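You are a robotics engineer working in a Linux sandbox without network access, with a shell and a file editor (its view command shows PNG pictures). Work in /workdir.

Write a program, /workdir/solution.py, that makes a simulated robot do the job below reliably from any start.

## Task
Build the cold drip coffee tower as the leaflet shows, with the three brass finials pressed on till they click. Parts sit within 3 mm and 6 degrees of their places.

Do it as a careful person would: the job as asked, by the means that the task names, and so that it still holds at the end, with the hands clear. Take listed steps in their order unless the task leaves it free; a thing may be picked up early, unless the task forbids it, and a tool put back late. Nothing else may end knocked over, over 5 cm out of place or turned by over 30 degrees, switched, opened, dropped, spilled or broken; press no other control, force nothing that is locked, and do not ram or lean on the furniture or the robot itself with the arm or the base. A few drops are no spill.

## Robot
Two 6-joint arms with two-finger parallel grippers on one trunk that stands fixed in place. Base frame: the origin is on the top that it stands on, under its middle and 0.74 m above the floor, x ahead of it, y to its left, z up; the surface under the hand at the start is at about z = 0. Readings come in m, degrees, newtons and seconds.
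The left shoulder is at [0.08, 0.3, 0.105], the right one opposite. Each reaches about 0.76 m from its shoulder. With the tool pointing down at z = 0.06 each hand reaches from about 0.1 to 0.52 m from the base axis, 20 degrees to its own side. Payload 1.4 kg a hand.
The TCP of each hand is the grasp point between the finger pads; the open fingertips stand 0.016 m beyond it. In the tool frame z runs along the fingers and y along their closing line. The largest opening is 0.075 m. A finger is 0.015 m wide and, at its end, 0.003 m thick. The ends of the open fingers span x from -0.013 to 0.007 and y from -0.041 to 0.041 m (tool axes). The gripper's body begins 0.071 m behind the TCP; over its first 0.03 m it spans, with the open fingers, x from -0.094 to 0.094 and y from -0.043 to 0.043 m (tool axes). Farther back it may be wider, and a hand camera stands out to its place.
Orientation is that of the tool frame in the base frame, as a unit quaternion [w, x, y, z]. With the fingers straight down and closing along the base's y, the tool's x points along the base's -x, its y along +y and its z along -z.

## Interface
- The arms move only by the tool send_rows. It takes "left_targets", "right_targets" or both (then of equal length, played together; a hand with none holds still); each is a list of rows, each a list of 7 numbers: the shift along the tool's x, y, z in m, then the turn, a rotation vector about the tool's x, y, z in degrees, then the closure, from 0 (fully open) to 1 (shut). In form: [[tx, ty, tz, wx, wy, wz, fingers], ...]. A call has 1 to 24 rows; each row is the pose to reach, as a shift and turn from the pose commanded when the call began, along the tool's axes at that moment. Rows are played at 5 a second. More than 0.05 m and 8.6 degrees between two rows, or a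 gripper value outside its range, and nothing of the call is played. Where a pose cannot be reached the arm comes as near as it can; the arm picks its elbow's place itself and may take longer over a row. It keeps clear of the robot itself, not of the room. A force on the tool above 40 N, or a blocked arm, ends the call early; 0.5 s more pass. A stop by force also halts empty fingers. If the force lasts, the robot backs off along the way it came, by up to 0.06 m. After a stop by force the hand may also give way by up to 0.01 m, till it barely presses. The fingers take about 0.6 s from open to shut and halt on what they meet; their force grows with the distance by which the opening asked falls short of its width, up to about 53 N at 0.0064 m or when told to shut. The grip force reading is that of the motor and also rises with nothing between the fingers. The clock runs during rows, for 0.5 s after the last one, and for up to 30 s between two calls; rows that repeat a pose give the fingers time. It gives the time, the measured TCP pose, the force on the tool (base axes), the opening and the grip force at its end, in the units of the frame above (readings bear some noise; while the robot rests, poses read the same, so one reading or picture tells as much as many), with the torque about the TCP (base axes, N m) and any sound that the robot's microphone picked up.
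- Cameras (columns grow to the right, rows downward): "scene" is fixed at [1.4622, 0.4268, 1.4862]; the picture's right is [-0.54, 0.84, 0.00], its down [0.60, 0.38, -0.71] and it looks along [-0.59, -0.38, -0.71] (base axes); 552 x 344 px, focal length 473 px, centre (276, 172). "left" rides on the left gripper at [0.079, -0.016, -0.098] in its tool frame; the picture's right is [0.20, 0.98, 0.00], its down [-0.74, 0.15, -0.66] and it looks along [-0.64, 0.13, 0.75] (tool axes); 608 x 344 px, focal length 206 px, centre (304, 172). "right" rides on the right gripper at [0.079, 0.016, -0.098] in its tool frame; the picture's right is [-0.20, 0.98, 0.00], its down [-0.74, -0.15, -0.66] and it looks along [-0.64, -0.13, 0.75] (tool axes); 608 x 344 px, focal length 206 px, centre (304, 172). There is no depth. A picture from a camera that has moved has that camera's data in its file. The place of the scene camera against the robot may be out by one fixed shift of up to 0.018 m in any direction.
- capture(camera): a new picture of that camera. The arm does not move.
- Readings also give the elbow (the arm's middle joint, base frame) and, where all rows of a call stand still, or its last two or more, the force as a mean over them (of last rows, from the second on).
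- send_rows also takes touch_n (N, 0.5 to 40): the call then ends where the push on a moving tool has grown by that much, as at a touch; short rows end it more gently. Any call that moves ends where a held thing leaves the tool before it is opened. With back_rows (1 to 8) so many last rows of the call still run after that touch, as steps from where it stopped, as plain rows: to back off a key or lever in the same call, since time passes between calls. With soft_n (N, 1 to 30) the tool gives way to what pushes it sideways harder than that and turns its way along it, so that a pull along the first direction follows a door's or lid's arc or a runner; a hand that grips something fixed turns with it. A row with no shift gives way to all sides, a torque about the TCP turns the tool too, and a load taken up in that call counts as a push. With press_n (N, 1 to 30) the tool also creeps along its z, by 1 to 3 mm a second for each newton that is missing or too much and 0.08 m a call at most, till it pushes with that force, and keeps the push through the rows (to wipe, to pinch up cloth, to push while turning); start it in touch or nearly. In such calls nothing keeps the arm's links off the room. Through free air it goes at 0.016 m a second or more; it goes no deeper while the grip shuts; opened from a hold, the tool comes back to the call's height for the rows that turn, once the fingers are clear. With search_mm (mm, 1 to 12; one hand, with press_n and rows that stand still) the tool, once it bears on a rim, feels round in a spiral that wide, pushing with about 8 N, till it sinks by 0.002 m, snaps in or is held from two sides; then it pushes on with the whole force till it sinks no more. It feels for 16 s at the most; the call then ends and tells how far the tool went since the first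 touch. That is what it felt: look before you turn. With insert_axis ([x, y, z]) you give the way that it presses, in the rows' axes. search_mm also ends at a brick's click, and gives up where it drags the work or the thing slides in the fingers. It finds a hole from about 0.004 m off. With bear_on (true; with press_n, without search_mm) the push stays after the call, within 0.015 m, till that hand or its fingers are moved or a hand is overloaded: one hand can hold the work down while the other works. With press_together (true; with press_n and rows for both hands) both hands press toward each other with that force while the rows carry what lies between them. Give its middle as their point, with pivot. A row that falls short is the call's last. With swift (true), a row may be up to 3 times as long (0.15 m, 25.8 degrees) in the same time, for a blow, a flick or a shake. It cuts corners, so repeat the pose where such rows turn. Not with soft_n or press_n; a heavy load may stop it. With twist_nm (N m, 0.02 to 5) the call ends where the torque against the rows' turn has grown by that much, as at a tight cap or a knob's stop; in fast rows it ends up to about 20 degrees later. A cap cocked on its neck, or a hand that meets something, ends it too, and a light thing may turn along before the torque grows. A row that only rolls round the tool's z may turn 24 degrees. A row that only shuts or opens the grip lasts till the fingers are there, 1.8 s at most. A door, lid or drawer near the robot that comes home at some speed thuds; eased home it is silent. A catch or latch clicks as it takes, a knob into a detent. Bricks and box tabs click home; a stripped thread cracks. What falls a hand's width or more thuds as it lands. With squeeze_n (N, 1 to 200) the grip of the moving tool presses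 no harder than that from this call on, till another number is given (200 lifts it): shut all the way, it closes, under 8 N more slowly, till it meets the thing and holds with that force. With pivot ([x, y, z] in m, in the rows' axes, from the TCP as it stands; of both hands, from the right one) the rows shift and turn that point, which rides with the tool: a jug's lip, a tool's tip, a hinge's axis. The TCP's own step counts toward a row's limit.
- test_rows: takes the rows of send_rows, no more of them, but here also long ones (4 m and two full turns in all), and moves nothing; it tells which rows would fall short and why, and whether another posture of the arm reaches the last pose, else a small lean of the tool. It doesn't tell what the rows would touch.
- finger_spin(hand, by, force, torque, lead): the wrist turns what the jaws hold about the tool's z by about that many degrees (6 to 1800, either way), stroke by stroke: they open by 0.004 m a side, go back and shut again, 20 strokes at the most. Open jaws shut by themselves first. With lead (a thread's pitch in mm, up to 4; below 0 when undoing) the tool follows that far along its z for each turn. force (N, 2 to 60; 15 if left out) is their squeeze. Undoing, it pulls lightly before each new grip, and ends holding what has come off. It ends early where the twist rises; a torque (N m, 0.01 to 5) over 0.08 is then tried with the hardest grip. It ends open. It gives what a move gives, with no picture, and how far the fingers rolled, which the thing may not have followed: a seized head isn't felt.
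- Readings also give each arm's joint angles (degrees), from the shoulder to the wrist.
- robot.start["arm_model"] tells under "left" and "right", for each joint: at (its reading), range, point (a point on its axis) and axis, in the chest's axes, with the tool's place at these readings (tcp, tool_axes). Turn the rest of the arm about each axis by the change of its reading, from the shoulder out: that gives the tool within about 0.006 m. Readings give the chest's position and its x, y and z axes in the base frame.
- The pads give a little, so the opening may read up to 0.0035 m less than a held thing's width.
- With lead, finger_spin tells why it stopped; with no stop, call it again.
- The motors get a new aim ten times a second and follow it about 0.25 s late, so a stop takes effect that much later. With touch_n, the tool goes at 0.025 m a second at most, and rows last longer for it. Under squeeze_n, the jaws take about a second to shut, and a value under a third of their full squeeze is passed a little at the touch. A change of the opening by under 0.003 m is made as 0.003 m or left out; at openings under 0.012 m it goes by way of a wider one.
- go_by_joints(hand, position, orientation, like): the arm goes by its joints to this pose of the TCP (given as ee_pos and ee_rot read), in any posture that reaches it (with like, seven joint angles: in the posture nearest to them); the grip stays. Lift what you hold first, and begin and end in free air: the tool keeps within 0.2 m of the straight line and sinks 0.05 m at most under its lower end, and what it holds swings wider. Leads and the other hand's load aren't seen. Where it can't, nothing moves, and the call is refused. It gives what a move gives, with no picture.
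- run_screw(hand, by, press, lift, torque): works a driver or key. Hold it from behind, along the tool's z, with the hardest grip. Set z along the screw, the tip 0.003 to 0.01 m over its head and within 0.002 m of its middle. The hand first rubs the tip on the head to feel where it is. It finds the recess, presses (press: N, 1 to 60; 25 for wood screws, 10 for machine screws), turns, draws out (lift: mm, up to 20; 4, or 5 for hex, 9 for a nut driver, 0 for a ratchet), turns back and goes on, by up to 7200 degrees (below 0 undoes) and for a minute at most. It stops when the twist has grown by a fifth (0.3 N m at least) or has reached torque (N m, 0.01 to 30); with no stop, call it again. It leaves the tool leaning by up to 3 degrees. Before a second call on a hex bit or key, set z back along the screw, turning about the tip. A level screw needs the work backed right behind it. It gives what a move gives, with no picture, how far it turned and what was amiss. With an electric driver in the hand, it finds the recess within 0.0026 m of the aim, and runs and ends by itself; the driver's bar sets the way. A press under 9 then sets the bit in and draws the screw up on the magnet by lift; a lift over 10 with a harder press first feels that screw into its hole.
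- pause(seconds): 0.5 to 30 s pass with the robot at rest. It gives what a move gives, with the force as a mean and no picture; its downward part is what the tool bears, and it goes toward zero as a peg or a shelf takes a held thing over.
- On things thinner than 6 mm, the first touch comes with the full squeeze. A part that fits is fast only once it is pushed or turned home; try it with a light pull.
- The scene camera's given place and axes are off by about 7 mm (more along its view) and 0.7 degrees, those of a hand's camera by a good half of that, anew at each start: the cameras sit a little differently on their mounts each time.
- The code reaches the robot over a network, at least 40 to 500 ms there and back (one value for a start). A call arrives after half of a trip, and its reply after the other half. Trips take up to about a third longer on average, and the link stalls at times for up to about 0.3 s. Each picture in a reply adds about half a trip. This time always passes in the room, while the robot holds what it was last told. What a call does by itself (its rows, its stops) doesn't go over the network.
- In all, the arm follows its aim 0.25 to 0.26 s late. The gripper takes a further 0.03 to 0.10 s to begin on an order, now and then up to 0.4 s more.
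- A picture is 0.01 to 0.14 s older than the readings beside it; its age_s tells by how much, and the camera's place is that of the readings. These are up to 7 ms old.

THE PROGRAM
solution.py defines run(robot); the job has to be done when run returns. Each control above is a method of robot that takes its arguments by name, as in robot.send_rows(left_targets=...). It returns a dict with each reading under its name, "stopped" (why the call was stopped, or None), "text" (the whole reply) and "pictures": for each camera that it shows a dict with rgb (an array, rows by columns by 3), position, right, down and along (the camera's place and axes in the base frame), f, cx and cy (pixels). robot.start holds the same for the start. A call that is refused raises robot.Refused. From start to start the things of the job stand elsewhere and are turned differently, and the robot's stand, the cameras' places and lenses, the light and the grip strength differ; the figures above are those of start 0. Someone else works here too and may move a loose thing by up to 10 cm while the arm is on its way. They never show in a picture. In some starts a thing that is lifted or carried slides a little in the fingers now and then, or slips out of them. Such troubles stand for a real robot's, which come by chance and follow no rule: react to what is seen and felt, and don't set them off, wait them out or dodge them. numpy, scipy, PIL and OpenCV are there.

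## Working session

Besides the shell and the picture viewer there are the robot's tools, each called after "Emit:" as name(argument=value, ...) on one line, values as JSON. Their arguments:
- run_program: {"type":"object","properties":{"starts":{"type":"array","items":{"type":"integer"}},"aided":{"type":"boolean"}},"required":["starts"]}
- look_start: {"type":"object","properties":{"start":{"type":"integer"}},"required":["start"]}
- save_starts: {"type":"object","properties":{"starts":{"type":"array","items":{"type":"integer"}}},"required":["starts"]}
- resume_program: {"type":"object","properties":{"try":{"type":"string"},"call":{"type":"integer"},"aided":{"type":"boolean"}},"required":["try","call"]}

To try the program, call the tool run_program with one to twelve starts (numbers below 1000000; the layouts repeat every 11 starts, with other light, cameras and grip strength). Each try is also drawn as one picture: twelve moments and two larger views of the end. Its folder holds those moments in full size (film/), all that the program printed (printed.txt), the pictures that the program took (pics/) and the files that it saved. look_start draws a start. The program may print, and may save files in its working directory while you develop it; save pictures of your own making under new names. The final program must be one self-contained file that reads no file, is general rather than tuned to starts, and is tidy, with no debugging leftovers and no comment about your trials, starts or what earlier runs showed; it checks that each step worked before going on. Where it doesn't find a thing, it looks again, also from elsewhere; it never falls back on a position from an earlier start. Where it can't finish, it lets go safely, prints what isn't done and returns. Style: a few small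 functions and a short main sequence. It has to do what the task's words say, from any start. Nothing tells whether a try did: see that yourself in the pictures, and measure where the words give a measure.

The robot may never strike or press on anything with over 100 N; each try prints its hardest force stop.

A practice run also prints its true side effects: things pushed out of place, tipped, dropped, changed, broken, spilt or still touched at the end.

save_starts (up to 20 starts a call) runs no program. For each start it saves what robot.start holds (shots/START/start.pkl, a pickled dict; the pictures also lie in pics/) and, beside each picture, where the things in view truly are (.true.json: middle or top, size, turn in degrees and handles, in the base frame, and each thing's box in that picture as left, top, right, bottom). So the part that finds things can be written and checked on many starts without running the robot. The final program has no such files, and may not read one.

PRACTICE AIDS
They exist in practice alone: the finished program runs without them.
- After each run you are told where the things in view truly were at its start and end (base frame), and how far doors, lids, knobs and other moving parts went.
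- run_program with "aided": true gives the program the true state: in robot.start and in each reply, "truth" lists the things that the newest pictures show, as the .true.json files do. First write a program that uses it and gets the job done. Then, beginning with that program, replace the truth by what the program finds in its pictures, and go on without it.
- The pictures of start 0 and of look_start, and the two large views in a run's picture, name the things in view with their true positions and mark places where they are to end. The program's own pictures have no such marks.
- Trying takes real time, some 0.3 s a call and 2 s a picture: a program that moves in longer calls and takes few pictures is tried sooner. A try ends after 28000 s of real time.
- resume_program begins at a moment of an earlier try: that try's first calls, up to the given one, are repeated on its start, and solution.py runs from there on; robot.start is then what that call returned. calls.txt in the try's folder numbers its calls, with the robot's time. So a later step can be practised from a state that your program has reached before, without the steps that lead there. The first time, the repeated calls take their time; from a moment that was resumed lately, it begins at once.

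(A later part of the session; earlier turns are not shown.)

```bash
cd /workdir; cat src/p3_belief.py src/p4_vision.py
```

```text
# ---------------------------------------------------------------- what is believed

class Belief:
    """Mean and covariance of everything that is estimated. As a parent of things it stands for the room."""

    def __init__(self, size=250):
        self.mean, self.cov, self.used = np.zeros(size), np.zeros((size, size)), 0
        self.pose, self.jacobian = np.eye(4), np.zeros((6, size))

    def claim(self, sigma):
        slot = slice(self.used, self.used + len(sigma))
        self.used = slot.stop
        self.forget(slot, sigma)
        return slot

    def forget(self, slot, sigma, keep=0.0):
        """Keeps a share of the entries' values and lets them relax toward the given spread."""
        keep = keep + np.zeros(len(sigma))
        self.mean[slot] *= keep
        self.cov[slot] *= keep[:, None]
        self.cov[:, slot] *= keep
        self.loosen(slot, sigma * np.sqrt(1 - keep ** 2))

    def loosen(self, slot, sigma):
        self.cov[slot, slot] += np.diag(np.square(sigma))

    def measure(self, effect, miss, sigma):
        gain = self.cov @ effect.T @ inv(effect @ self.cov @ effect.T + np.eye(len(miss)) * sigma ** 2)
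        self.mean, self.cov = self.mean + gain @ miss, self.cov - gain @ effect @ self.cov


class Thing:
    """A rigid thing that rides on its parent, off by an estimated twist. It has no parent until it is found."""

    def __init__(self, belief, kind):
        self.belief, self.kind, self.shape = belief, kind, SHAPES.get(kind)
        self.slot, self.parent, self.built = belief.claim(np.zeros(6)), None, None
        self.hints = []  # poses that it has had before it was taken or lost

    def put(self, parent, pose, sigma, pivot=None):
        """Starts the estimate afresh. The spread is taken about the pivot, an upright frame by default."""
        pivot = shift(*pose[:3, 3]) if pivot is None else pivot
        self.parent, self.pivot, self.rest = parent, inv(parent.pose) @ pivot, inv(pivot) @ pose
        self.belief.forget(self.slot, sigma)

    def loosen(self, sigma):
        self.belief.loosen(self.slot, sigma)

    def loosen_along(self, step):
        step = np.r_[step @ (self.parent.pose @ self.pivot)[:3, :3], 0, 0, 0]
        self.belief.cov[self.slot, self.slot] += np.outer(step, step)

    def lose(self):
        self.hints, self.parent = [self.pose] + self.hints[-1:], None

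    @property
    def root(self):
        return self.parent.root if isinstance(self.parent, Thing) else self

    @property
    def known(self):
        return self.root.parent is not None

    @property
    def anchor(self):
        return self.parent.pose @ self.pivot @ from_twist(self.belief.mean[self.slot])

    @property
    def pose(self):
        return self.anchor @ self.rest

    @property
    def middle(self):
        return carry(self.pose, self.shape.middle[None])[0]

    @property
    def jacobian(self):
        """The thing's twist about the origin for a change in each entry of the belief."""
        jacobian, axes = self.parent.jacobian.copy(), self.parent.pose @ self.pivot
        axes[:3, 3] = self.anchor[:3, 3]
        jacobian[:, self.slot] = adjoint(axes)
        return jacobian


class Mast:
    """The bearer of the fixed camera."""
    RANGE = 3.0

    def __init__(self, belief, picture):
        self.camera, self.lens, self.table_colour = Thing(belief, 'camera'), belief.claim([0.009, 1.0, 1.0]), None
        pose = np.r_[np.transpose([picture[key] for key in ('right', 'down', 'along', 'position')]), [[0, 0, 0, 1]]]
        self.camera.put(belief, pose, spread(11, 11, 0.5, 0.5))


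class Arm:
    """An arm whose tool is truly off its readings: as if each joint had a fixed error, a sag and some play,
    and the stand were shifted so as to make up for these in the starting posture."""
    RANGE = 0.45  # up to here its camera is trusted in a search
    OFFSET = np.array([0, 0, 0.5, 2.5, 0, 0])
    FIXED = np.r_[0.5, 0.8, 1.0, 2.8, 0.8, 1.6,  0, 0.1, 0.2, 0.5, 1.0, 0.1,  0, 0.3, 0, 0.1, 0.5, 0.3]
    PLAY = np.array([0.35, 0.3, 0.25, 0.3, 0.45, 0.45])
    MOUNT = shift(0.079, 0.016, -0.098) @ turn('z', 101.54) @ turn('x', -41.03)

    def __init__(self, belief, hand, reply):
        self.belief, self.hand, self.joints, self.cached = belief, hand, None, (None, None)
        self.errors = belief.claim(np.r_[self.FIXED, self.PLAY])
        self.stand = belief.claim(spread(20, 12, 0.6, 0))
        self.lens = belief.claim([0.009, 1.0, 1.0])
        self.camera, self.fingers = Thing(belief, 'camera'), Thing(belief, 'fingers')
        self.read(reply)
        belief.measure((adjoint(shift(*-self.pose[:3, 3])) @ self.jacobian)[:3],
                       (forward(hand, self.joints)[6] - self.pose)[:3, 3], 0.002)
        self.camera.put(self, self.pose @ MIRROR[hand] @ self.MOUNT @ np.diag([MIRROR[hand][1, 1], 1, 1, 1]),
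                        spread(3.5, 3.5, 0.4, 0.4))
        self.fingers.put(self, self.pose, np.zeros(6))
        self.command, self.closure, self.way = self.joints, 0.0, np.zeros(6)
        self.table_colour, self.load = None, None

    def read(self, reply):
        joints = np.array(reply[self.hand + '_joint angles'])[[0, 1, 3, 4, 5, 6]]
        if self.joints is not None:
            travel = abs(joints - self.joints)
            self.belief.forget(slice(self.errors.stop - 6, self.errors.stop), self.PLAY,
                               np.exp(-travel / 8 - 0.06 * (travel.max() > 0.15)))
        self.reply, self.joints, self.opening = reply, joints, reply[self.hand + '_opening']
        self.terms, self.fingers.shape = self.error_terms(joints), jaws(round(self.opening, 4))

    def error_terms(self, joints):
        load = gravity_torques(self.hand, joints)
        return np.hstack([np.diag(term) for term in (np.ones(6), load, np.tanh(load / 0.1), np.ones(6))])

    def reading_for(self, joints):
        """What the joints will read when they truly stand at these angles."""
        terms = self.error_terms(joints - self.true_joints + self.joints)
        terms[:, -6:] *= np.exp(-abs(joints - self.true_joints) / 8)
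        return joints - self.OFFSET - terms @ self.belief.mean[self.errors]

    @property
    def true_joints(self):
        return self.joints + self.OFFSET + self.terms @ self.belief.mean[self.errors]

    @property
    def base(self):
        return shift(0.005, 0, -0.002) @ turn('y', -0.6) @ from_twist(self.belief.mean[self.stand])

    def frames(self, joints):
        base = self.base
        return [base @ frame for frame in forward(self.hand, joints)]

    def reach(self, tool):
        """True joint angles for a tool frame or a stack of them; NaN where there are none."""
        return inverse(self.hand, inv(self.base) @ tool)

    def headroom(self, joints):
        """How many degrees true postures keep from the joints' limits, and from the wrist's lock."""
        readings = joints - self.true_joints + self.joints
        return np.nan_to_num(np.minimum(readings - LIMITS[0], LIMITS[1] - readings).min(-1), nan=-90)

    def relieved(self, tools, pivots):
        """Tool frames, tipped up about pivot frames as far as the limit of the wrist's pitch demands."""
        for _ in range(5):
            joints = np.nan_to_num(self.reach(tools))
            excess = np.maximum((joints - self.true_joints + self.joints)[..., 3] + 2.5 - LIMITS[1, 3], 0)
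            about = shift(*np.moveaxis(pivots[..., :3, 3], -1, 0)) @ turn('z', joints[..., 0] * MIRROR[self.hand][1, 1])
            tools = about @ turn('y', -0.55 * excess) @ inv(about) @ tools
        return tools

    @property
    def links(self):
        key = np.r_[self.true_joints, self.belief.mean[self.stand]].tobytes()
        if key != self.cached[0]:
            self.cached = key, self.frames(self.true_joints)
        return self.cached[1]

    @property
    def pose(self):
        return self.links[-1]

    @property
    def jacobian(self):
        jacobian = self.belief.jacobian.copy()
        jacobian[:, self.errors] = np.radians(joint_twists(self.hand, self.links)) @ self.terms
        jacobian[:, self.stand] = np.eye(6)
        return jacobian

    def physical(self, joints):
        """The angles that the links really take, on the unshifted stand, to bring the tool where it is believed."""
        real = inverse(self.hand, self.frames(joints)[6])
        return np.where((abs(real - joints) < 45).all(-1, keepdims=True), real, joints)

    def bodies(self, real, carried=()):
        """Shapes and frames of the links at their real angles, and of things that ride on the tool."""
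        frames = forward(self.hand, real)
        return ([(shape, frames[number] @ MIRROR[self.hand]) for number, shape in LINKS]
                + [(shape, frames[6] @ grip) for shape, grip in carried])

    def camera_at(self, tools):
        return tools @ inv(self.pose) @ self.camera.pose


# ---------------------------------------------------------------- seeing

# Mean and spread of log(red / green), log(blue / green) and log(brightness), each against the table's.
COLOURS = {
    'faint': ((0, 0, 0), (0.04, 0.04, 0.35)),
    'walnut': ((0.38, -0.32, -0.3), (0.07, 0.09, 0.45)),
    'oak': ((0.33, -0.47, -0.25), (0.06, 0.09, 0.45)),
    'ebony': ((0.32, -0.32, -1.35), (0.09, 0.13, 0.35)),
    'brass': ((0.38, -1.05, -0.6), (0.13, 0.33, 0.65)),
    'red': ((0.9, -0.15, -0.5), (0.25, 0.15, 0.5)),
    'white': ((0.12, -0.15, 0.25), (0.05, 0.06, 0.3)),
    'paper': ((0.135, -0.155, 0.45), (0.025, 0.025, 0.13)),
    'steel': ((0.10, -0.08, 0.0), (0.05, 0.06, 0.6)),
    'black': ((0.09, -0.06, -1.0), (0.07, 0.07, 0.55)),
    'rubber': ((0.04, 0.02, -1.4), (0.08, 0.08, 0.45)),
    'hand': ((0.11, -0.09, -1.1), (0.08, 0.08, 0.5)),
    'glass': ((-0.05, -0.07, -0.1), (0.06, 0.07, 0.35)),
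}
MATERIALS = list(COLOURS)
SHADES, SHADE_SPREADS = np.array(list(COLOURS.values())).transpose(1, 0, 2)
GLASS, FAINT = MATERIALS.index('glass'), MATERIALS.index('faint')


def sample(image, pixels):
    """Interpolated values of an image at any array of (column, row) places."""
    flat = pixels.reshape(-1, 2).astype(np.float32)
    grid = np.pad(flat, ((0, -len(flat) % 512 + 512), (0, 0))).reshape(-1, 512, 2)
    values = cv2.remap(image, grid, None, cv2.INTER_LINEAR, borderMode=cv2.BORDER_REPLICATE)
    return values.reshape(-1, 3)[:len(flat)].reshape(pixels.shape[:-1] + (3,))


def likeness(colour, material):
    return 1 / (1 + (np.square((colour - SHADES[material]) / SHADE_SPREADS[material]) @ np.full(3, 1 / 6)) ** 2)


def tint(colour):
    """Grows with each layer of glass in front of a colour; about 0 for the bare table."""
    return 0.21 - np.hypot(colour[..., 0] + 0.12, colour[..., 1] + 0.17)


def support(inner, outer, material):
    """From 0 to 1, how well two colours pass for a material's edge and whatever lies beyond it."""
    step = np.square(inner - outer) @ np.array([0.06, 0.06, 0.15]) ** -2
    step = np.where(material == GLASS, np.square(np.maximum(tint(inner) - tint(outer), 0) / 0.02), step)
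    return step / (1 + step) * np.where(material == GLASS, 1, likeness(inner, material))


class View:
    """A picture from a hand's camera. It holds while the arms stand, or are recalled, as they were then."""

    def __init__(self, scene, arm, picture):
        self.scene, self.arm, self.belief, self.picture = scene, arm, scene.belief, picture
        self.rgb = cv2.GaussianBlur(picture['rgb'].astype(np.float32), (0, 0), 0.7)
        self.readings = {each: each.reply for each in scene.arms.values()}
        self.size = np.array(self.rgb.shape[1::-1])
        if arm.table_colour is None:
            arm.table_colour = self.table_colour()
        logs = np.log((self.rgb + 8) / (arm.table_colour + 8)).astype(np.float32)
        self.colour = np.dstack([logs[..., 0] - logs[..., 1], logs[..., 2] - logs[..., 1], logs.mean(-1)])

    def recall(self):
        for arm, reply in self.readings.items():
            arm.read(reply)
        return self

    def table_colour(self):
        pixels, depth = self.project(np.mgrid[0.1:0.5:0.01, -0.6:0.4:0.01, 0:1].reshape(3, -1).T)
        rgb = sample(self.rgb, pixels[self.within(pixels, depth)])
        return np.median(rgb[(rgb[:, 2] > 1.08 * rgb[:, 0]) & (rgb[:, 2] > 70)], axis=0)

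    @property
    def lens(self):
        zoom, *off = self.belief.mean[self.arm.lens]
        return self.picture['f'] * (1 + zoom), np.array([self.picture['cx'], self.picture['cy']]) - 0.5 + off

    def project(self, points):
        focal, centre = self.lens
        local = carry(inv(self.arm.camera.pose), points)
        return centre + focal * local[..., :2] / np.maximum(local[..., 2:], 1e-3), local[..., 2]

    def within(self, pixels, depth, border=4):
        inside = abs(pixels - (self.size - 1) / 2) < (self.size - 1) / 2 - border
        return (depth > 0.02) & inside[..., 0] & inside[..., 1]

    def hits(self, pixels, solids):
        """For each piece that some pixel's ray meets: its owner, the piece and the distances."""
        (focal, centre), camera = self.lens, self.arm.camera.pose
        rays = unit(np.c_[(pixels - centre) / focal, np.ones(len(pixels))])
        for owner, shape, pose in solids:
            seen_from = inv(pose) @ camera
            eye, local = seen_from[:3, 3], rays @ seen_from[:3, :3].T
            if (local @ (shape.middle - eye)).max() ** 2 > norm(shape.middle - eye) ** 2 - shape.radius ** 2:
                for piece in shape.pieces:
                    yield owner, piece, piece.entry(eye, local)

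    def contour(self, thing, spacing=3.5):
        """Points on the thing's visible outline: place, pixel, outward normal, material, room inside."""
        pose, camera, focal = thing.pose, self.arm.camera.pose, self.lens[0]
        eye, found = (inv(pose) @ camera)[:3, 3], []
        for number, part in enumerate(thing.shape.pieces + thing.shape.rims):
            start, end, inside = part.outline(eye)
            lengths = focal * norm(unit(start - eye) - unit(end - eye), axis=1)
            places = np.arange(spacing / 2, lengths.sum(), spacing)
            edge = np.searchsorted(lengths.cumsum(), places)
            points = end[edge] + (start - end)[edge] * ((lengths.cumsum()[edge] - places) / lengths[edge])[:, None]
            normals = np.cross(start - eye, end - eye)[edge]
            normals *= np.sign((normals * (eye - inside[edge])).sum(1, keepdims=True))
            found.append(np.c_[points, normals, np.tile([MATERIALS.index(part.material), part.thickness, number],
                                                        (len(edge), 1))])
        found = np.concatenate(found)
        points = carry(pose, found[:, :3])
        pixels, depth = self.project(points)
        normals = unit((found[:, 3:6] @ pose[:3, :3].T @ camera[:3, :3])[:, :2])
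        material, room = found[:, 6].astype(int), found[:, 7] * focal / np.maximum(depth, 0.02) / 2
        keep = self.within(pixels, depth) & (material != FAINT)
        if keep.any():
            keep[keep] = self.unhidden(thing, found[keep, 8], material[keep], pixels[keep], normals[keep],
                                       norm(points[keep] - camera[:3, 3], axis=1))
        return points[keep], pixels[keep], normals[keep], material[keep], room[keep]

    def unhidden(self, thing, number, material, pixels, normals, distance):
        """Leaves out what is covered, and edges that have their own material beyond them."""
        probes = np.concatenate([pixels + step * normals for step in (0, -3, 3)])
        keep, on_rim = np.ones(len(pixels), bool), number >= len(thing.shape.pieces)
        for owner, piece, depth in self.hits(probes, self.scene.solids()):
            at, inside, beyond = depth.reshape(3, -1)
            own = owner is thing and number == thing.shape.pieces.index(piece)
            blends = (material == MATERIALS.index(piece.material)) & ~on_rim & np.isfinite(beyond)
            covers = (at < distance - 0.0007) | (np.minimum(inside, beyond) < distance - 0.012)
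            keep &= own | ~(blends | covers & (piece.material != 'glass' or (material == GLASS) & (owner is not thing)))
        return keep

    def unknowns(self, thing):
        """Independent ways, one standard deviation each, in which the belief may be wrong about this sight."""
        apart = adjoint(inv(thing.anchor)) @ (thing.jacobian - self.arm.camera.jacobian)
        effect = np.r_[apart * np.r_[1, 1, 1, 0.1, 0.1, 0.1][:, None], np.eye(len(self.belief.mean))[self.arm.lens] * MM]
        variance, axes = np.linalg.eigh(effect @ self.belief.cov @ effect.T)
        keep = variance > 1e-13
        return self.belief.cov @ effect.T @ axes[:, keep] / np.sqrt(variance[keep])

    def motion(self, thing, points, ways):
        """How far each point's pixel moves for each of the ways."""
        camera, focal = self.arm.camera.pose, self.lens[0]
        twists = adjoint(inv(camera)) @ (thing.jacobian - self.arm.camera.jacobian) @ ways
        local = carry(inv(camera), points)
        speed = twists[:3] + np.cross(twists[3:].T, local[:, None]).transpose(0, 2, 1)
        slope, lens = (local[:, :2] / local[:, 2:])[..., None], ways[self.arm.lens]
        return focal * ((speed[:, :2] - slope * speed[:, 2:]) / local[:, 2:, None] + slope * lens[0]) + lens[1:]

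    def backing(self, pixels, normals, material, room, reach):
        inner = sample(self.colour, pixels - np.clip(room, 0.5, reach)[:, None] * normals)
        return support(inner, sample(self.colour, pixels + reach * normals), material)

    def rough_fit(self, thing, ways):
        """Searches the ways by random trials of shrinking spread for the best backed outline."""
        points, pixels, normals, material, room = self.contour(thing)
        pick = RANDOM.permutation(len(points))[:110]
        motion = self.motion(thing, points[pick], ways)
        variance, axes = np.linalg.eigh(np.einsum('nik,nil->kl', motion, motion) / len(pick))
        scale, axes = np.sqrt(variance[variance > 0.4]), axes[:, variance > 0.4]
        if not len(scale):
            return np.zeros(ways.shape[1])
        count = int(np.clip(60 * np.prod(1 + scale / 2), 150, 5000))
        trials = RANDOM.normal(size=(count, len(scale))) * RANDOM.uniform(0.5, 1.7, (count, 1))
        for reach in [np.clip(scale.max() * share, 2, 6) for share in (0.5, 0.35, 0.2)] + [2, 1.5]:
            moved = pixels[pick] + (motion @ axes @ trials.T).transpose(2, 0, 1)
            backing = self.backing(moved, normals[pick], material[pick], room[pick], reach).mean(1)
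            best = trials[np.argsort(np.square(trials).sum(1) / 2 - backing * min(len(points), 150) * 0.7)[:25]]
            jitter = RANDOM.normal(size=(300, len(scale))) * np.minimum(reach * 0.35 / scale, 0.5)
            trials = np.r_[best, np.tile(best, (12, 1)) + jitter]
        return axes @ best[0]

    def edges(self, pixels, normals, material, room, reach):
        """Offset of the likeliest edge along each normal, to a fraction of a pixel, and its backing."""
        steps = np.arange(-reach, reach + 0.01, 0.5)
        line = pixels + steps[:, None, None] * normals
        backing = self.backing(line, normals, material, room, 2)
        contrast = sample(self.rgb, line - np.clip(room, 0.5, 2)[:, None] * normals) - sample(self.rgb, line + 2 * normals)
        slope = ((sample(self.rgb, line - normals / 2) - sample(self.rgb, line + normals / 2)) * unit(contrast)).sum(-1)
        best = (backing * np.sqrt(np.maximum(slope, 0)) * np.exp(-0.3 * (steps[:, None] / reach) ** 2)).argmax(0)
        each, near = np.arange(len(best)), np.arange(-1.5, 1.51, 0.25)
        line = pixels + (steps[best] + near[:, None])[..., None] * normals
        slope = ((sample(self.rgb, line - normals / 2) - sample(self.rgb, line + normals / 2))
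                 * contrast[best, each]).sum(-1)
        slope = np.maximum(slope - 0.5 * slope.max(0), 0) + 1e-9
        return steps[best] + near @ slope / slope.sum(0), backing[best, each]

    def fit(self, thing, need=0.45, learn=True):
        """Fits the thing's outline and returns the share of it that was found, or None if it is out of sight.

        The belief takes the result only if that share is as high as needed.
        """
        if len(self.contour(thing)[0]) < 10:
            return None
        belief, prior, ways = self.belief, self.belief.mean.copy(), self.unknowns(thing)
        state, share = np.r_[self.rough_fit(thing, ways), 0], 0.0
        for reach, width in ((3, 1.2), (2, 0.7), (1.5, 0.5)):
            belief.mean = prior + ways @ state[:-1]
            points, pixels, normals, material, room = self.contour(thing)
            if len(points) < 10:
                belief.mean = prior
                return 0.0
            offset, backing = self.edges(pixels, normals, material, room, reach)
            rows = np.c_[np.einsum('ni,nik->nk', normals, self.motion(thing, points, ways)), np.full(len(points), 0.25)]
            wanted = offset + rows[:, :-1] @ state[:-1]
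            for _ in range(4):
                miss = wanted - rows @ state
                weight = backing ** 2 / (1 + (miss / width) ** 2) / (0.35 ** 2 * (1 + len(points) / 30))
                certainty = np.eye(len(state)) + rows.T @ (rows * weight[:, None])
                state = np.linalg.solve(certainty, rows.T @ (weight * wanted))
            share = np.mean((abs(wanted - rows @ state) < 0.8) & (backing > 0.35))
        belief.mean = prior
        if share >= need and learn:
            belief.mean = prior + ways @ state[:-1]
            belief.cov -= ways @ (np.eye(len(state)) - inv(certainty))[:-1, :-1] @ ways.T
        return share

    def follow(self, thing):
        """Fits a thing like fit(); where that goes badly, tries whether it has slid or been nudged."""
        share, before = self.fit(thing, learn=False), self.belief.cov.copy()
        if share is not None and share < 0.55:
            thing.loosen(spread(6, 6, 7, 3) if thing is self.arm.load else spread(7, 0, 0, 4))
            if (self.fit(thing, learn=False) or 0) < max(0.55, share + 0.2):
                self.belief.cov = before
        return self.fit(thing)
```

```bash
cd /workdir; cat src/p5_scene.py src/p6_motion.py
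```

```text
# ---------------------------------------------------------------- planning

KEEP_OUT = 0.032  # the arms refuse to come closer than this to the robot's other parts
LEVER = np.array([7, 7, 6, 4, 3, 2]) * MM  # about how far a degree of each joint moves the hand
# What stands on the table, in groups that are sought together; and what stands in the rack, and where.
INVENTORY = [['base', 'shelf', 'shelf'], ['rack', 'leaflet'], ['drip dish', 'funnel', 'filter', 'spreader', 'lid'],
             ['carafe', 'coffee cylinder', 'globe']]
STOCK = [(kind, shift(x, y, z)) for kind, y, z in (('dark post', 0, 0.022), ('pale post', 0.05, 0.008), ('finial', -0.05, 0.022))
         for x in (-0.026, 0.024, 0.074)] + [('needle', shift(-0.074, 0, 0.004))]


class Scene:
    def __init__(self, robot):
        self.robot, self.belief, self.clicks, self.site = robot, Belief(), 0, None
        self.arms = {hand: Arm(self.belief, hand, robot.start) for hand in MIRROR}
        self.mast = Mast(self.belief, robot.start['pictures']['scene'])
        self.safe_height = 0.27  # above all that may stand where it is not believed to
        self.things = [Thing(self.belief, kind) for kinds in INVENTORY for kind in kinds]
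        rack, = self.every('rack')
        rack.put(self.belief, np.eye(4), np.zeros(6))
        for kind, offset in STOCK:
            self.things.append(Thing(self.belief, kind))
            self.things[-1].put(rack, offset, spread(1.5, 1, 1, 0))
        rack.parent = None

    def every(self, *kinds):
        return [thing for thing in self.things if thing.kind in kinds]

    def gap(self, thing, poses):
        """How far a thing would keep from all others in a pose, or in each of a stack of them."""
        return np.min([other.shape.distance(carry(inv(other.pose) @ poses, thing.shape.dots)).min(-1)
                       for other in self.things if other.known and other is not thing], axis=0)

    def solids(self):
        """Owner, shape and pose of all that is known to stand in the room."""
        solids = [(thing, thing.shape, thing.pose) for thing in self.things if thing.known]
        for arm in self.arms.values():
            solids += [(arm, shape, pose) for shape, pose in arm.bodies(arm.physical(arm.true_joints)) + [(STAND, MIRROR[arm.hand])]]
            solids.append((arm.fingers, arm.fingers.shape, arm.pose))
        return solids + [(None, POLE, np.eye(4))]


class Space:
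    """The room as one arm meets it. What its tool carries may come as close as it likes to the things touched."""

    def __init__(self, scene, arm, touched=(), carried=None, expected=()):
        held = [(thing.shape, inv(arm.pose) @ thing.pose) for thing in (arm.fingers, arm.load) if thing]
        self.arm, self.carried, self.safe_height = arm, carried or held, scene.safe_height
        solids = [solid for solid in scene.solids() if solid[0] not in (arm, arm.fingers, arm.load or arm)]
        solids += [(None, shape, pose) for shape, pose in expected]
        self.owners, self.touched = [owner for owner, _, _ in solids], touched
        self.obstacles = [(shape, inv(pose)) for _, shape, pose in solids]
        self.balls = np.array([[*carry(pose, shape.middle[None])[0], shape.radius] for _, shape, pose in solids])
        self.robot = np.array([owner not in scene.things for owner in self.owners])
        self.untouched = np.array([owner not in touched for owner in self.owners])

    def nearest(self, shape, pose, gap, which, more=()):
        """Lowers the gap, for a stack of poses of a shape, to its distance from some of the obstacles."""
        middle = carry(pose, shape.middle[None])
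        near = (norm(middle - self.balls[:, :3], axis=2) < self.balls[:, 3] + shape.radius + gap[:, None]).any(0)
        for solid, into in [*itertools.compress(self.obstacles, near & which), *more]:
            close = solid.box_distance(carry(into, middle)[:, 0]) < shape.radius + np.maximum(gap, 0)
            if close.any():
                dots = carry((into @ pose)[close], shape.dots)
                gap[close] = np.minimum(gap[close], solid.distance(dots, np.maximum(gap[close, None], 1e-6)).min(1))
        return gap

    def gaps(self, joints):
        """For a stack of postures: the gap to the nearest thing (0.03 at most), and that to the table.

        The wrist also keeps away from the shoulder's axis, where the arm would swing round.
        """
        arm, real = self.arm, self.arm.physical(joints)
        bodies = arm.bodies(real, self.carried)
        gap = np.minimum(np.minimum(overhang(real), overhang(joints)) - 0.025, 0.03)
        for shape, pose in arm.bodies(real - arm.true_joints + arm.joints, self.carried):
            gap = self.nearest(shape, pose, gap + KEEP_OUT, self.robot) - KEEP_OUT
        own = [(STAND, MIRROR[arm.hand]), (bodies[0][0], inv(bodies[0][1]))]
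        for number, (shape, pose) in enumerate(bodies):
            gap = self.nearest(shape, pose, gap, ~self.robot & (self.untouched | (number < len(LINKS))), own * (number > 1))
        return gap, np.min([carry(pose, shape.corners)[..., 2].min(1) for shape, pose in bodies[1:]], axis=0)

    def ease(self, tools):
        """How easily rows of tool frames are reached: 1 or more is ample, below 0 is impossible."""
        joints = self.arm.reach(tools)
        ease = np.fmin(self.arm.headroom(joints) / 3, (overhang(joints) - 0.02) / 0.06).min(1)
        if (ease > 0).any():
            gap, height = self.gaps(joints[ease > 0].reshape(-1, 6))
            least = np.minimum(gap, np.where(height > 0.001, np.inf, height - 0.001)).reshape(-1, tools.shape[1]).min(1)
            ease[ease > 0] = np.minimum(ease[ease > 0], least / 0.015)
        return np.minimum(ease, 1) + 0.1 * np.minimum(ease, 2)

    def open_view(self, eye, target, spare, unless=()):
        """Whether nothing but the things named stands between the eye and what lies within spare of the target."""
        line = np.linspace(eye, target + unit(eye - target) * spare, 40)
        near = (norm(line[:, None] - self.balls[:, :3], axis=2) < self.balls[:, 3]).any(0)
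        near &= [owner not in unless for owner in self.owners]
        return all(solid.distance(carry(into, line)).min() > 0.004
                   for solid, into in itertools.compress(self.obstacles, near))


def off_centre(cameras, target):
    """How far a point lies from the part of the picture that the fingers leave free; 1 is that part's border."""
    right, down, ahead = np.einsum('ni,nij->jn', unit(target - cameras[:, :3, 3]), cameras[:, :3, :3])
    return np.hypot(right / 0.75, (down + 0.33) / 0.28) + 9 * (ahead < 0)


def between(start, end, step):
    return np.linspace(start, end, 2 + int(norm((end - start) * LEVER) / step))


def route(space, start, goal):
    """Postures to pass through, well clear of things and, away from the ends, above all loose parts."""
    ends = np.array([start, goal])
    (end_gaps, end_heights), end_places = space.gaps(ends), space.arm.frames(ends)[6][:, :2, 3]

    def free_part(line):
        gap, height = space.gaps(line)
        away = norm((line[:, None] - ends) * LEVER, axis=2)
        aside = norm(space.arm.frames(line)[6][:, None, :2, 3] - end_places, axis=2)
        free = ((gap > np.minimum(0.027 * care, (end_gaps + 0.2 * care * away).min(1) - 0.001))
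                & (height > np.minimum(space.safe_height, (end_heights + 0.7 * care * aside).min(1) - 0.003)))
        return line[:len(line) if free.all() else free.argmin()]

    def passable(first, last):
        line = between(first, last, 0.015)
        return len(free_part(line[1::4])) == len(line[1::4]) and len(free_part(line)) == len(line)

    for care in (1, 0.6, 0.3):
        path = [start, goal] if passable(start, goal) else grow_trees(free_part, ends)
        if path:
            break
    else:
        raise Unreachable('no free way for the arm')
    for _ in range(40 * (len(path) > 2)):
        first, last = np.sort(RANDOM.choice(len(path) - 1, 2, replace=len(path) < 3))
        cut = [path[i] + (path[i + 1] - path[i]) * np.clip(RANDOM.uniform(-0.4, 1.4), 0, 1) for i in (first, last)]
        if first < last and passable(*cut):
            path = path[:first + 1] + cut + path[last + 1:]
            path = path[:1] + [joints for before, joints in zip(path, path[1:]) if norm(joints - before) > 1e-6]
    return path


def grow_trees(free_part, ends):
    """Grows a random tree from each end until the two meet; each node is the path that leads to it."""
    low = np.maximum(ends.min(0) - [35, 50, 60, 40, 25, 25], LIMITS[0] + 8)
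    high = np.minimum(ends.max(0) + [35, 15, 25, 30, 25, 25], LIMITS[1] - 5)
    trees = [[[ends[0]]], [[ends[1]]]]
    for attempt in range(250):
        aim = RANDOM.uniform(low, high)
        for side, length in ((attempt % 2, 12), (1 - attempt % 2, None)):
            nearest = min(trees[side], key=lambda path: norm((path[-1] - aim) * LEVER))
            line = between(nearest[-1], aim, 0.015)[1:]
            reached = free_part(line[:length])
            if not len(reached):
                break
            trees[side].append(nearest + [reached[-1]])
            if length is None and len(reached) == len(line):
                return trees[0][-1] + trees[1][-1][-2::-1]
            aim = reached[-1]
    return None


def viewpoint(space, target, distance, slope, across=None, spare=0.05, unless=()):
    """A posture from which the camera sees the target from about that far and at about that slope.

    The line of sight is square to the direction across, if one is given.
    """
    arm, found = space.arm, []
    low, high = np.array([[-120, -70, 25, -70, 28, -105], [150 if arm.hand == 'right' else 105, 70, 155, 84, 152, 105]])

    def seeing(joints):
        tools = arm.frames(joints)[6]
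        cameras = arm.camera_at(tools)
        sight, astray = target - cameras[:, :3, 3], off_centre(cameras, target)
        cost = (2 * abs(np.log(norm(sight, axis=1) / distance)) + astray ** 2
                + abs(np.degrees(np.arcsin(-unit(sight)[:, 2])) - slope) / 25
                + 0.6 * norm((joints - arm.true_joints) * LEVER, axis=1))
        if across is not None:
            cost += 1.5 * (unit(sight[:, :2]) @ unit(across[:2])) ** 2
        order = np.argsort(cost)
        order = order[((astray < 0.9) & (np.minimum(tools[:, 2, 3], cameras[:, 2, 3] - 0.02) > space.safe_height))[order]]
        for first in range(0, min(len(order), 900), 60):
            gap, height = space.gaps(joints[order[first:first + 60]])
            for index in order[first:first + 60][(gap >= 0.025) & (height > space.safe_height)]:
                if space.open_view(cameras[index, :3, 3], target, spare, unless):
                    yield joints[index]

    for scatter in (None, 14, 9, 5):
        trials = RANDOM.choice(found, 4000) + RANDOM.normal(0, scatter, (4000, 6)) if found else RANDOM.uniform(low, high, (30000, 6))
        found = list(itertools.islice(seeing(np.clip([*found, *trials], low, high)), 12))
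    if not found:
        raise Unreachable('no place to look from')
    return found[0]


# ---------------------------------------------------------------- moving

BACKLASH = np.array([0.17, 0.32, 0.36, 0.28, 0.2, 0.18])  # command that friction swallows when a joint reverses
FULL_OPENING = 0.075
PARKED = np.array([-20, -25, 65, 78, 90, 0])


def row_length(joints):
    """The steps between postures, each as a share of the longest row that is used."""
    tools = forward('right', joints)[6]
    spin = np.degrees(Rotation.from_matrix((inv(tools[:-1]) @ tools[1:])[:, :3, :3]).magnitude())
    return np.maximum.reduce([norm(np.diff(tools[:, :3, 3], axis=0), axis=1) / 0.045, spin / 7.5,
                              abs(np.diff(joints, axis=0)).max(1) / 11])


def send(scene, arm, commands):
    """Plays a list of joint commands as rows, and raises if the arm is stopped or cannot follow."""
    line = np.array([arm.command, *commands])
    line = np.concatenate([np.linspace(start, end, 2 + int(length))[1:]
                           for start, end, length in zip(line, line[1:], row_length(line))])
    for batch in np.split(line, range(24, len(line), 24)):
        twists = map(to_twist, inv(forward(arm.hand, arm.command)[6]) @ forward(arm.hand, batch)[6])
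        rows = [[*twist[:3].tolist(), *np.degrees(twist[3:]).tolist(), arm.closure] for twist in twists]
        reply = scene.robot.send_rows(**{arm.hand + '_targets': rows})
        for step in np.diff([arm.command, *batch], axis=0):
            arm.way = np.where(abs(step) > 0.02, np.sign(step), arm.way)
        for each in scene.arms.values():
            each.read(reply)
        halted = reply['stopped'] or 'out of reach' in reply['text'] and 'the arm fell short'
        arm.command = arm.joints if halted else batch[-1]
        scene.clicks += any(sound in str(reply.get('heard')) for sound in ('snap', 'click'))
        if arm.load and arm.opening < 0.5 * arm.width:
            arm.load.lose()
            arm.load, halted = None, 'the part has slipped out of the fingers'
        if halted:
            raise Trouble(halted)
    return reply


def travel(scene, arm, goal):
    """Takes the arm to a posture by a free way, slowly near both ends."""
    path = route(Space(scene, arm), arm.true_joints, goal)
    fine = np.concatenate([between(start, end, 0.002)[1:] for start, end in zip(path, path[1:])])
    step = row_length(np.array([path[0], *fine]))
    pace = np.minimum(0.22 + 0.3 * np.minimum(step.cumsum(), step.sum() - step.cumsum()), 0.8)
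    rows = np.flatnonzero(np.diff(np.floor((step / pace).cumsum())))
    lag = arm.command - arm.joints - arm.way * BACKLASH / 2
    send(scene, arm, [arm.reading_for(fine[row]) + lag * (1 - row / len(fine)) for row in [*rows, len(fine) - 1]])


def park(scene, arm):
    """Folds the arm up high, turned to where it is clear of things."""
    postures = PARKED + np.outer([0, -25, 25, -50, 50], np.eye(6)[0])
    travel(scene, arm, postures[Space(scene, arm).gaps(postures)[0].argmax()])


def glide(scene, arm, tool, pace=0.008):
    """Moves the tool straight to a frame near by, allowing for the joints' friction."""
    twist = to_twist(inv(arm.pose) @ tool)
    count = 1 + int(max(norm(twist[:3]), 0.15 * norm(twist[3:])) / pace)
    line = arm.reach(np.array([arm.pose @ from_twist(twist * (row + 1) / count) for row in range(count)]))
    if np.isnan(line).any() or abs(np.diff([arm.true_joints, *line], axis=0)).max() > 25:
        raise Unreachable('out of reach')
    change = line - arm.true_joints
    reverses = (abs(change[-1]) > 0.12) & (np.sign(change[-1]) != arm.way)
    commands = arm.command + change + reverses * np.sign(change[-1]) * BACKLASH
    return send(scene, arm, np.clip(commands, LIMITS[0] + 0.1, LIMITS[1] - 0.1))


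def settle(scene, arm, thing, goal, within, pace=0.008):
    """Glides until the fingers, or the thing that they hold, are believed to stand in the goal frame."""
    for _ in range(3):
        hold = inv(thing.pose) @ arm.pose
        tool = arm.relieved(goal @ hold, goal)
        if apart(thing.pose, tool @ inv(hold)) < within:
            break
        glide(scene, arm, tool, pace)


def yielding(arm, joints, point, force):
    """How many degrees each soft joint gives as the tool presses on a point with this force."""
    return np.r_[force, np.cross(point, force)] @ joint_twists(arm.hand, arm.frames(joints)) / STIFFNESS


def push(scene, arm, point, force):
    """Sets the command so far beyond the readings that the tool presses on a point with this force."""
    command = np.clip(arm.joints + yielding(arm, arm.true_joints, point, force), LIMITS[0] + 0.1, LIMITS[1] - 0.1)
    return send(scene, arm, np.linspace(arm.command, command, 3 + int(abs(command - arm.command).max() / 2))[1:])


def set_jaws(scene, arm, opening):
    arm.closure = float(np.clip(1 - opening / FULL_OPENING, 0, 1))
    send(scene, arm, [arm.command] * 2)


def look(scene, arm):
    return View(scene, arm, scene.robot.capture(camera=arm.hand)['pictures'][arm.hand])
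```

```bash
cd /workdir; cat src/p7_finding.py src/p9_main.py
```

```text
# ---------------------------------------------------------------- finding

SYMMETRY = {'base': 120, 'shelf': 120, 'rack': 360, 'leaflet': 360}  # all others are round
TABLE = (-0.2, -0.85), (0.58, 0.3)
SPOTS = {'right': [(0.28, -0.28, 0), (0.3, -0.45, 0), (0.22, -0.62, 0), (0.05, -0.55, 0), (-0.05, -0.6, 0.12),
                   (0.18, -0.35, 0), (0.36, -0.1, 0), (0.2, -0.05, 0), (0, -0.17, 0)],
         'left': [(0.36, 0.1, 0), (0.3, -0.1, 0), (0.14, 0.08, 0)]}


def spins(kind):
    return turn('z', np.arange(0, 360, SYMMETRY.get(kind, 15)))


@functools.lru_cache(maxsize=None)
def rests(kind):
    """The frames in which a thing stays put on a level top, the most upright first."""
    if kind in SYMMETRY:
        return [np.eye(4)]
    shape, found = SHAPES[kind], []
    hull = ConvexHull(shape.corners[:, ::2])
    for (x, z, offset), ends in zip(hull.equations, hull.points[hull.simplices]):
        rest = shift(z=-offset) @ turn('y', np.degrees(np.arctan2(x, -z)))
        (along, _, height), feet = carry(rest, shape.middle[None])[0], ends @ rest[0, ::2]
        if x > -1e-6 and abs(along - feet.mean()) < np.ptp(feet) / 2 + 0.003 and np.ptp(feet) > 0.3 * height:
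            found.append(shift(-along) @ rest)
    return sorted(found, key=lean)


@functools.lru_cache(maxsize=None)
def sketch(kind, rest):
    """Points on a resting thing and on the top round it, their materials, and which of them are on the thing."""
    points, materials, frame = [], [], rests(kind)[rest]
    for name, offset, count in [(kind, frame, 50)] + [(name, offset, 4) for name, offset in STOCK if kind == 'rack']:
        shape = SHAPES[name]
        nearest = [shape.pieces[number].material
                   for number in np.argmin([piece.distance(shape.dots) for piece in shape.pieces], axis=0)]
        chosen = RANDOM.choice(np.flatnonzero(np.array(nearest) != 'faint'), count)
        points += [*carry(offset, shape.dots[chosen] * 0.9 + shape.middle * 0.1)]
        materials += [MATERIALS.index(nearest[number]) for number in chosen]
    if kind == 'leaflet':
        face = SHAPES[kind].pieces[0]
        around = face.middle + 1.15 * (np.linspace(*face.ends, 5).reshape(-1, 3) - face.middle)
        around = around[abs((around - face.middle) / (face.corners.max(0) - face.middle)).max(1) > 1.1]
    else:
        sides, around = ConvexHull(carry(frame, SHAPES[kind].corners)[:, :2]).equations, ring(1, 0, 24)
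        around *= ((0.012 - sides[:, 2]) / np.maximum(around[:, :2] @ sides[:, :2].T, 1e-6)).min(1)[:, None]
    materials += [np.bincount(materials).argmax()] * len(around)
    return np.r_[points, around], np.array(materials), np.arange(len(materials)) < len(points)


def heat(view, places, level):
    """For each resting thing and each of its places: the likeness summed on it and round it, and the points counted.

    What is known to stand higher than the level is left out.
    """
    grid = np.mgrid[4:view.size[0]:8, 4:view.size[1]:8].T
    solids = [solid for solid in view.scene.solids() if carry(solid[2], solid[1].corners)[:, 2].max() > level + 0.003]
    covered = np.any([np.isfinite(depth) for _, _, depth in view.hits(grid.reshape(-1, 2), solids)], axis=0)
    covered = cv2.dilate(covered.reshape(grid.shape[:2]).astype(np.uint8), np.ones((2, 2))) > 0
    maps, not_table = np.zeros((len(MATERIALS), *view.size[::-1])), 1 - likeness(view.colour, FAINT) ** 2
    for material in {material for resting in places for material in sketch(*resting)[1]}:
        maps[material] = likeness(view.colour, material) * not_table
    maps[GLASS] = np.clip(tint(view.colour) / 0.07, 0, 1)
    for resting, frames in places.items():
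        points, materials, inside = sketch(*resting)
        sums, near = np.zeros((len(frames), 2, 2)), view.within(*view.project(frames[:, :3, 3]), border=-40)
        shares = np.c_[inside / inside.sum(), ~inside / (~inside).sum()]
        for some in np.array_split(np.flatnonzero(near), 1 + near.sum() // 1000):
            pixels, depth = view.project(carry(frames[some], points))
            column, row = np.moveaxis(np.clip(pixels, 0, view.size - 1).astype(int), -1, 0)
            weight = (view.within(pixels, depth) & ~covered[row // 8, column // 8]) / (1 + (depth / view.arm.RANGE) ** 4)
            sums[some] = np.stack([(maps[materials, row, column] * weight) @ shares, weight @ shares], axis=1)
        yield sums


def guesses(views, restings, low, high, level=0.0):
    """For each kind of thing and way of resting: the few poses within a level rectangle that look most like it."""
    places = {}
    for kind, rest in restings:
        step, lying = 0.003 + 0.07 * SHAPES[kind].radius, 1 < lean(rests(kind)[rest]) < 179
        x, y, angle = np.mgrid[low[0]:high[0]:step * (1 + 0.3 * lying), low[1]:high[1]:step * (1 + 0.3 * lying),
                               0:360 if lying else SYMMETRY.get(kind, 1):15].reshape(3, -1)
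        places[kind, rest] = shift(x, y, level) @ turn('z', angle)
    totals = [0] * len(places)
    for view in views:
        totals = [total + sums for total, sums in zip(totals, heat(view.recall(), places, level))]
    found = []
    for ((kind, rest), frames), sums in zip(places.items(), totals):
        score = (sums[:, 0] / (sums[:, 1] + [0.25, 0.05])) @ [1, -1]
        for _ in range(4):
            best = frames[score.argmax()]
            if score.max() > 0.12:
                found.append((kind, best @ rests(kind)[rest]))
            score[norm(frames[:, :2, 3] - best[:2, 3], axis=1) < 0.6 * SHAPES[kind].radius] = 0
    return found


def weigh(scene, views, thing, pose, leaning):
    """Puts a thing near a pose and fits it to all views; returns the share of its outline that they bear out."""
    rough = thing.kind in SYMMETRY or lean(pose) > 20
    thing.put(scene.belief, pose, spread(5 + 4 * rough, 6 * leaning, 7 * leaning, 6 * rough),
              shift(*carry(pose, thing.shape.middle[None])[0]))
    lengths = np.array([len(view.recall().contour(thing)[0]) for view in views])
    best = np.argsort(-lengths)[:4]
    shares = [views[number].recall().fit(thing, need=0.4) or 0 for number in best]
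    return shares @ lengths[best] / (lengths[best].sum() + 10) - 0.08 * leaning


def find(scene, views, things, candidates, leanings=(False,)):
    """Gives things those of the candidate poses that fit best; things that are not found stay without a parent."""
    belief, trials = scene.belief, []
    for (kind, pose), leaning in itertools.product(candidates, leanings):
        thing, before = next(thing for thing in things if thing.kind == kind), (belief.mean.copy(), belief.cov.copy())
        trials.append((weigh(scene, views, thing, pose, leaning), kind, thing.pose, leaning))
        thing.parent, (belief.mean, belief.cov) = None, before
    say('find', ' '.join(f'{kind[:4]}:{share:.2f}@{pose[0,3]:.3f},{pose[1,3]:.3f},{pose[2,3]:.3f} L{lean(pose):.0f}{"*" * leaning}' for share, kind, pose, leaning in sorted(trials, key=lambda trial: -trial[0])[:8]))
    for share, kind, pose, leaning in sorted(trials, key=lambda trial: -trial[0]):
        thing = next((thing for thing in things if thing.kind == kind and not thing.parent), None)
        core = carry(pose, np.linspace([0, 0, 0.005], [0, 0, SHAPES[kind].high[2] - 0.005], 9))
        taken = any(other.shape.distance(carry(inv(other.pose), core)).min() < 0.003 for other in scene.things
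                    if other.known and (other.kind == kind or not other.built and other.kind != 'rack'))
        if thing and share > 0.42 and not taken:
            weigh(scene, views, thing, pose, leaning)
    refit(views, things)


def find_upright(scene, views, things):
    restings = sorted({(thing.kind, 0) for thing in things})
    find(scene, views, things, guesses(views, restings, *TABLE))


def find_fallen(scene, views, thing, low, high):
    """Seeks a thing within a rectangle, resting any way on the table or on something flat, or leaning on it."""
    restings = [(thing.kind, rest) for rest in range(len(rests(thing.kind)))]
    candidates = [(thing.kind, pose) for pose in thing.hints] + guesses(views, restings, low, high)
    for flat in scene.every('base', 'shelf', 'rack'):
        if flat.known:
            corners = carry(flat.pose, flat.shape.corners)
            start, end = np.maximum(low, corners.min(0)[:2]), np.minimum(high, corners.max(0)[:2])
            if (start < end).all():
                candidates += guesses(views, restings, start, end, corners[:, 2].max())
    find(scene, views, [thing], candidates, (False, True))


def refit(views, things):
    for view, thing in itertools.product(views, things):
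        if thing.known:
            view.recall().fit(thing, need=0.6)


def look_at(scene, arm, spots, distance, slope):
    """A picture of each spot that the arm can get a view of; spots above the table are seen more from the side."""
    views = []
    for spot in np.array(spots, float):
        with contextlib.suppress(Unreachable):
            travel(scene, arm, viewpoint(Space(scene, arm), spot, distance, slope - 200 * spot[2]))
            views.append(look(scene, arm))
    return views


def sweep(scene, slope):
    """Pictures of the whole table from above."""
    views = []
    for hand, spots in SPOTS.items():
        views += look_at(scene, scene.arms[hand], spots, 0.4, slope)
        park(scene, scene.arms[hand])
    return views


def survey(scene):
    """Finds everything on the table, the large and plain things first, and looks again for what is missing."""
    (base,), (leaflet,), views = scene.every('base'), scene.every('leaflet'), []
    find_upright(scene, [View(scene, scene.mast, scene.robot.start['pictures']['scene'])], [leaflet])
    if leaflet.known:
        leaflet.put(scene.belief, leaflet.pose, spread(15, 0, 0, 4))
    for slope in (70, 58, 80):
        views += sweep(scene, slope)
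        refit(views, [leaflet])
        for kinds, afresh in itertools.product(INVENTORY, (True, False)):
            group = scene.every(*kinds)
            if not all(thing.known for thing in group):
                wanted = [thing for thing in group if afresh and thing is not leaflet or not thing.known]
                for thing in wanted:
                    thing.parent = None
                find_upright(scene, views, wanted)
        say('survey', [thing.kind for thing in scene.things if not thing.known])
        if all(thing.known for thing in scene.things):
            break
    base.built, scene.safe_height = 'base', 0.115
    set_jaws(scene, scene.arms['left'], 0.012)


def relocate(scene, thing):
    """Finds a lost thing again: first round about where it was last, then anywhere on the table."""
    views = []
    if thing.hints:
        spot = carry(thing.hints[0], thing.shape.middle[None])[0] * [1, 1, 0]
        views = look_at(scene, scene.arms['right'], [spot, *spot + ring(0.1, 0, 4)], 0.33, 65)
        find_fallen(scene, views, thing, spot[:2] - 0.2, spot[:2] + 0.2)
    if not thing.known:
        find_fallen(scene, views + sweep(scene, RANDOM.uniform(55, 80)), thing, *TABLE)
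    if not thing.known:
        raise Trouble(f'the {thing.kind} is not to be found')
    if thing.kind == 'base' and thing.hints:
        thing.rest = thing.rest @ min(spins('base'), key=lambda spin: -np.trace(inv(thing.hints[0]) @ thing.pose @ spin))


# ---------------------------------------------------------------- the job

# What goes on what; in millimetres, the height of its foot over that of its holder, and how deep it engages.
Step = collections.namedtuple('Step', 'name kind on hole height depth')
STEPS = [
    Step('drip dish', 'drip dish', 'base', None, 19, 5),
    Step('carafe', 'carafe', 'drip dish', None, 3, 13),
    Step('funnel', 'funnel', 'carafe', None, 80, 8),
    *[Step(f'pale post {hole + 1}', 'pale post', 'base', hole, 10, 14) for hole in range(3)],
    Step('lower shelf', 'shelf', 'base', None, 149, 26),
    Step('coffee cylinder', 'coffee cylinder', 'lower shelf', None, -8, 20),
    Step('filter', 'filter', 'coffee cylinder', None, 24, 71),
    Step('spreader', 'spreader', 'coffee cylinder', None, 89, 6),
    *[Step(f'dark post {hole + 1}', 'dark post', 'lower shelf', hole, 12, 14) for hole in range(3)],
    Step('upper shelf', 'shelf', 'lower shelf', None, 127, 22),
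    *[Step(f'finial {hole + 1}', 'finial', 'upper shelf', hole, 12, 10) for hole in range(3)],
    Step('globe', 'globe', 'upper shelf', None, -4, 16),
    Step('lid', 'lid', 'globe', None, 92, 6),
    Step('needle', 'needle', 'lid', None, -87, 104),
]


class Seat:
    """The place where a part belongs, riding on its holder."""

    def __init__(self, holder, step):
        self.holder, self.kind, self.depth = holder, step.kind, step.depth * MM
        self.slack = np.clip(self.depth / 2, 0.003, 0.006)  # how much too high a seated part may seem
        self.offset = shift(z=step.height * MM) @ (np.eye(4) if step.hole is None else HOLES[step.hole])

    @property
    def pose(self):
        return self.holder.pose @ self.offset

    @property
    def mouth(self):
        return (self.pose @ shift(z=self.depth))[:3, 3]


def roomier(scene, base):
    """A pose close to the base's own, and clear of other things, in which the arm is least cramped as it builds."""
    x, y, angle = np.mgrid[-0.045:0.046:0.005, -0.045:0.046:0.005, -24:25:4].reshape(3, -1)
    moved = np.hypot(x, y) + 0.0003 * abs(angle)
    poses, moved = (shift(x, y) @ base.pose @ turn('z', angle))[moved < 0.046], moved[moved < 0.046]
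    reach = norm((poses[:, None] @ [np.eye(4), *HOLES])[..., :2, 3] - SHOULDER, axis=-1)
    gap = np.concatenate([scene.gap(base, some) for some in np.array_split(poses, 50)])
    merit = np.minimum(reach[:, 1:].min(1), 0.19) + 0.5 * np.minimum(reach[:, 0], 0.235) - 0.15 * moved
    return poses[np.argmax(merit - 2 * np.maximum(0.02 - gap, 0))]


def drag(scene, base, goal):
    """Takes the base by the web on its leading side and draws it over the table."""
    arm, space, start, options = scene.arms['right'], open_space(scene, 'base', base), base.pose, []
    for spin, side, tilt in itertools.product(spins('base'), (90, -90), GRIPS['base'].tilts):
        hold = spin @ grasp('base', side, tilt)
        ease = space.ease(np.array([[shift(z=z) @ pose @ hold for pose in (start, goal) for z in (0, 0.025)]]))[0]
        options.append((min(ease, 1) + 0.3 * unit(hold[:2, 3]) @ unit((inv(start) @ goal)[:2, 3]) - 0.005 * tilt - 9 * (ease <= 0), hold))
    merit, hold = max(options, key=lambda option: option[0])
    say('drag', merit, start[:3, 3], to_twist(inv(start) @ goal))
    take_hold(scene, base, hold)
    for share in np.linspace(0, 1, 2 + int(apart(start, goal) / 0.005))[1:]:
        settle(scene, arm, arm.fingers, start @ from_twist(share * to_twist(inv(start) @ goal)) @ hold, 0.004)
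        say('dragging', round(share, 2), (to_twist(inv(goal @ hold) @ arm.pose) * 1000).round(1), arm.reply['right_ft_force'], arm.opening, (arm.command - arm.joints).round(1))
    push(scene, arm, goal[:3, 3], np.zeros(3))
    base.put(scene.belief, goal, spread(6, 0, 0, 6))
    let_go(scene, base)
    say('dragged', observe(scene, arm, [base]), to_twist(inv(goal) @ base.pose))


def make_room(scene, seat):
    """Draws the base a little away from the right shoulder if need be, and numbers its holes, the nearest last."""
    base = seat.holder
    goal = roomier(scene, base)
    if apart(base.pose, goal) > 0.006:
        if scene.arms['right'].load:
            set_down(scene, seat)
        drag(scene, base, goal)
    base.rest = base.rest @ min(spins('base'), key=lambda spin: norm((base.pose @ spin @ HOLES[2])[:2, 3] - SHOULDER))
    scene.site = base.pose


def seat_for(scene, step):
    return Seat(next(thing for thing in scene.things if thing.built == step.on), step)


def build(scene, step):
    """Puts the step's part in its place, going on from wherever an earlier attempt has left things."""
    arm, seat = scene.arms['right'], seat_for(scene, step)
    parts = [thing for thing in scene.every(step.kind) if not thing.built]
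    for thing in [seat.holder, *parts]:
        if not thing.known:
            relocate(scene, thing.root)
    park(scene, scene.arms['left'])
    if step is STEPS[0] and (scene.site is None or apart(seat.holder.pose, scene.site) > 0.02):
        make_room(scene, seat)
    if not arm.load:
        pick(scene, *choose(scene, [part for part in parts if part.hints][:1] or parts, seat))
    part = arm.load
    place(scene, part, seat)
    part.built = step.name


def persist(scene, name, attempts, action, *arguments):
    """Tries an action until it works, drawing the hand back after each failure; returns whether it did."""
    arm = scene.arms['right']
    for _ in range(attempts):
        try:
            action(scene, *arguments)
            return True
        except (Trouble, scene.robot.Refused) as trouble:
            print(f'{name}: {trouble}')
            say('TROUBLE', name, trouble)
        with contextlib.suppress(Trouble, scene.robot.Refused):
            if not arm.load:
                set_jaws(scene, arm, arm.opening + 0.016 * (arm.closure == 1))
            withdraw(scene)
    return False


def assemble(scene):
    """Takes the steps in their order for as long as they work; returns what is left undone."""
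    undone = []
    for number, step in enumerate(STEPS):
        if any(thing.built == step.name for thing in scene.things): continue  # DEV
        dev_step(scene, number, step)  # DEV
        if not persist(scene, step.name, 8, build, step):
            if scene.arms['right'].load:
                persist(scene, 'laying down', 3, set_down, seat_for(scene, step))
            return undone + [later.name for later in STEPS[number:]]
        part = next(thing for thing in scene.things if thing.built == step.name)
        if step.kind == 'finial' and not persist(scene, step.name, 3, press_home, part):
            undone.append('pressing ' + step.name)
    return undone


def run(robot):
    scene = Scene(robot)
    for hand, arm in scene.arms.items():
        View(scene, arm, robot.start['pictures'][hand]).fit(arm.fingers)
    undone = assemble(scene) if persist(scene, 'survey', 3, survey) else [step.name for step in STEPS]
    for arm in scene.arms.values():
        persist(scene, 'parking', 3, park, arm)
    print('Not done: ' + ', '.join(undone) if undone else 'The tower is built.')
```

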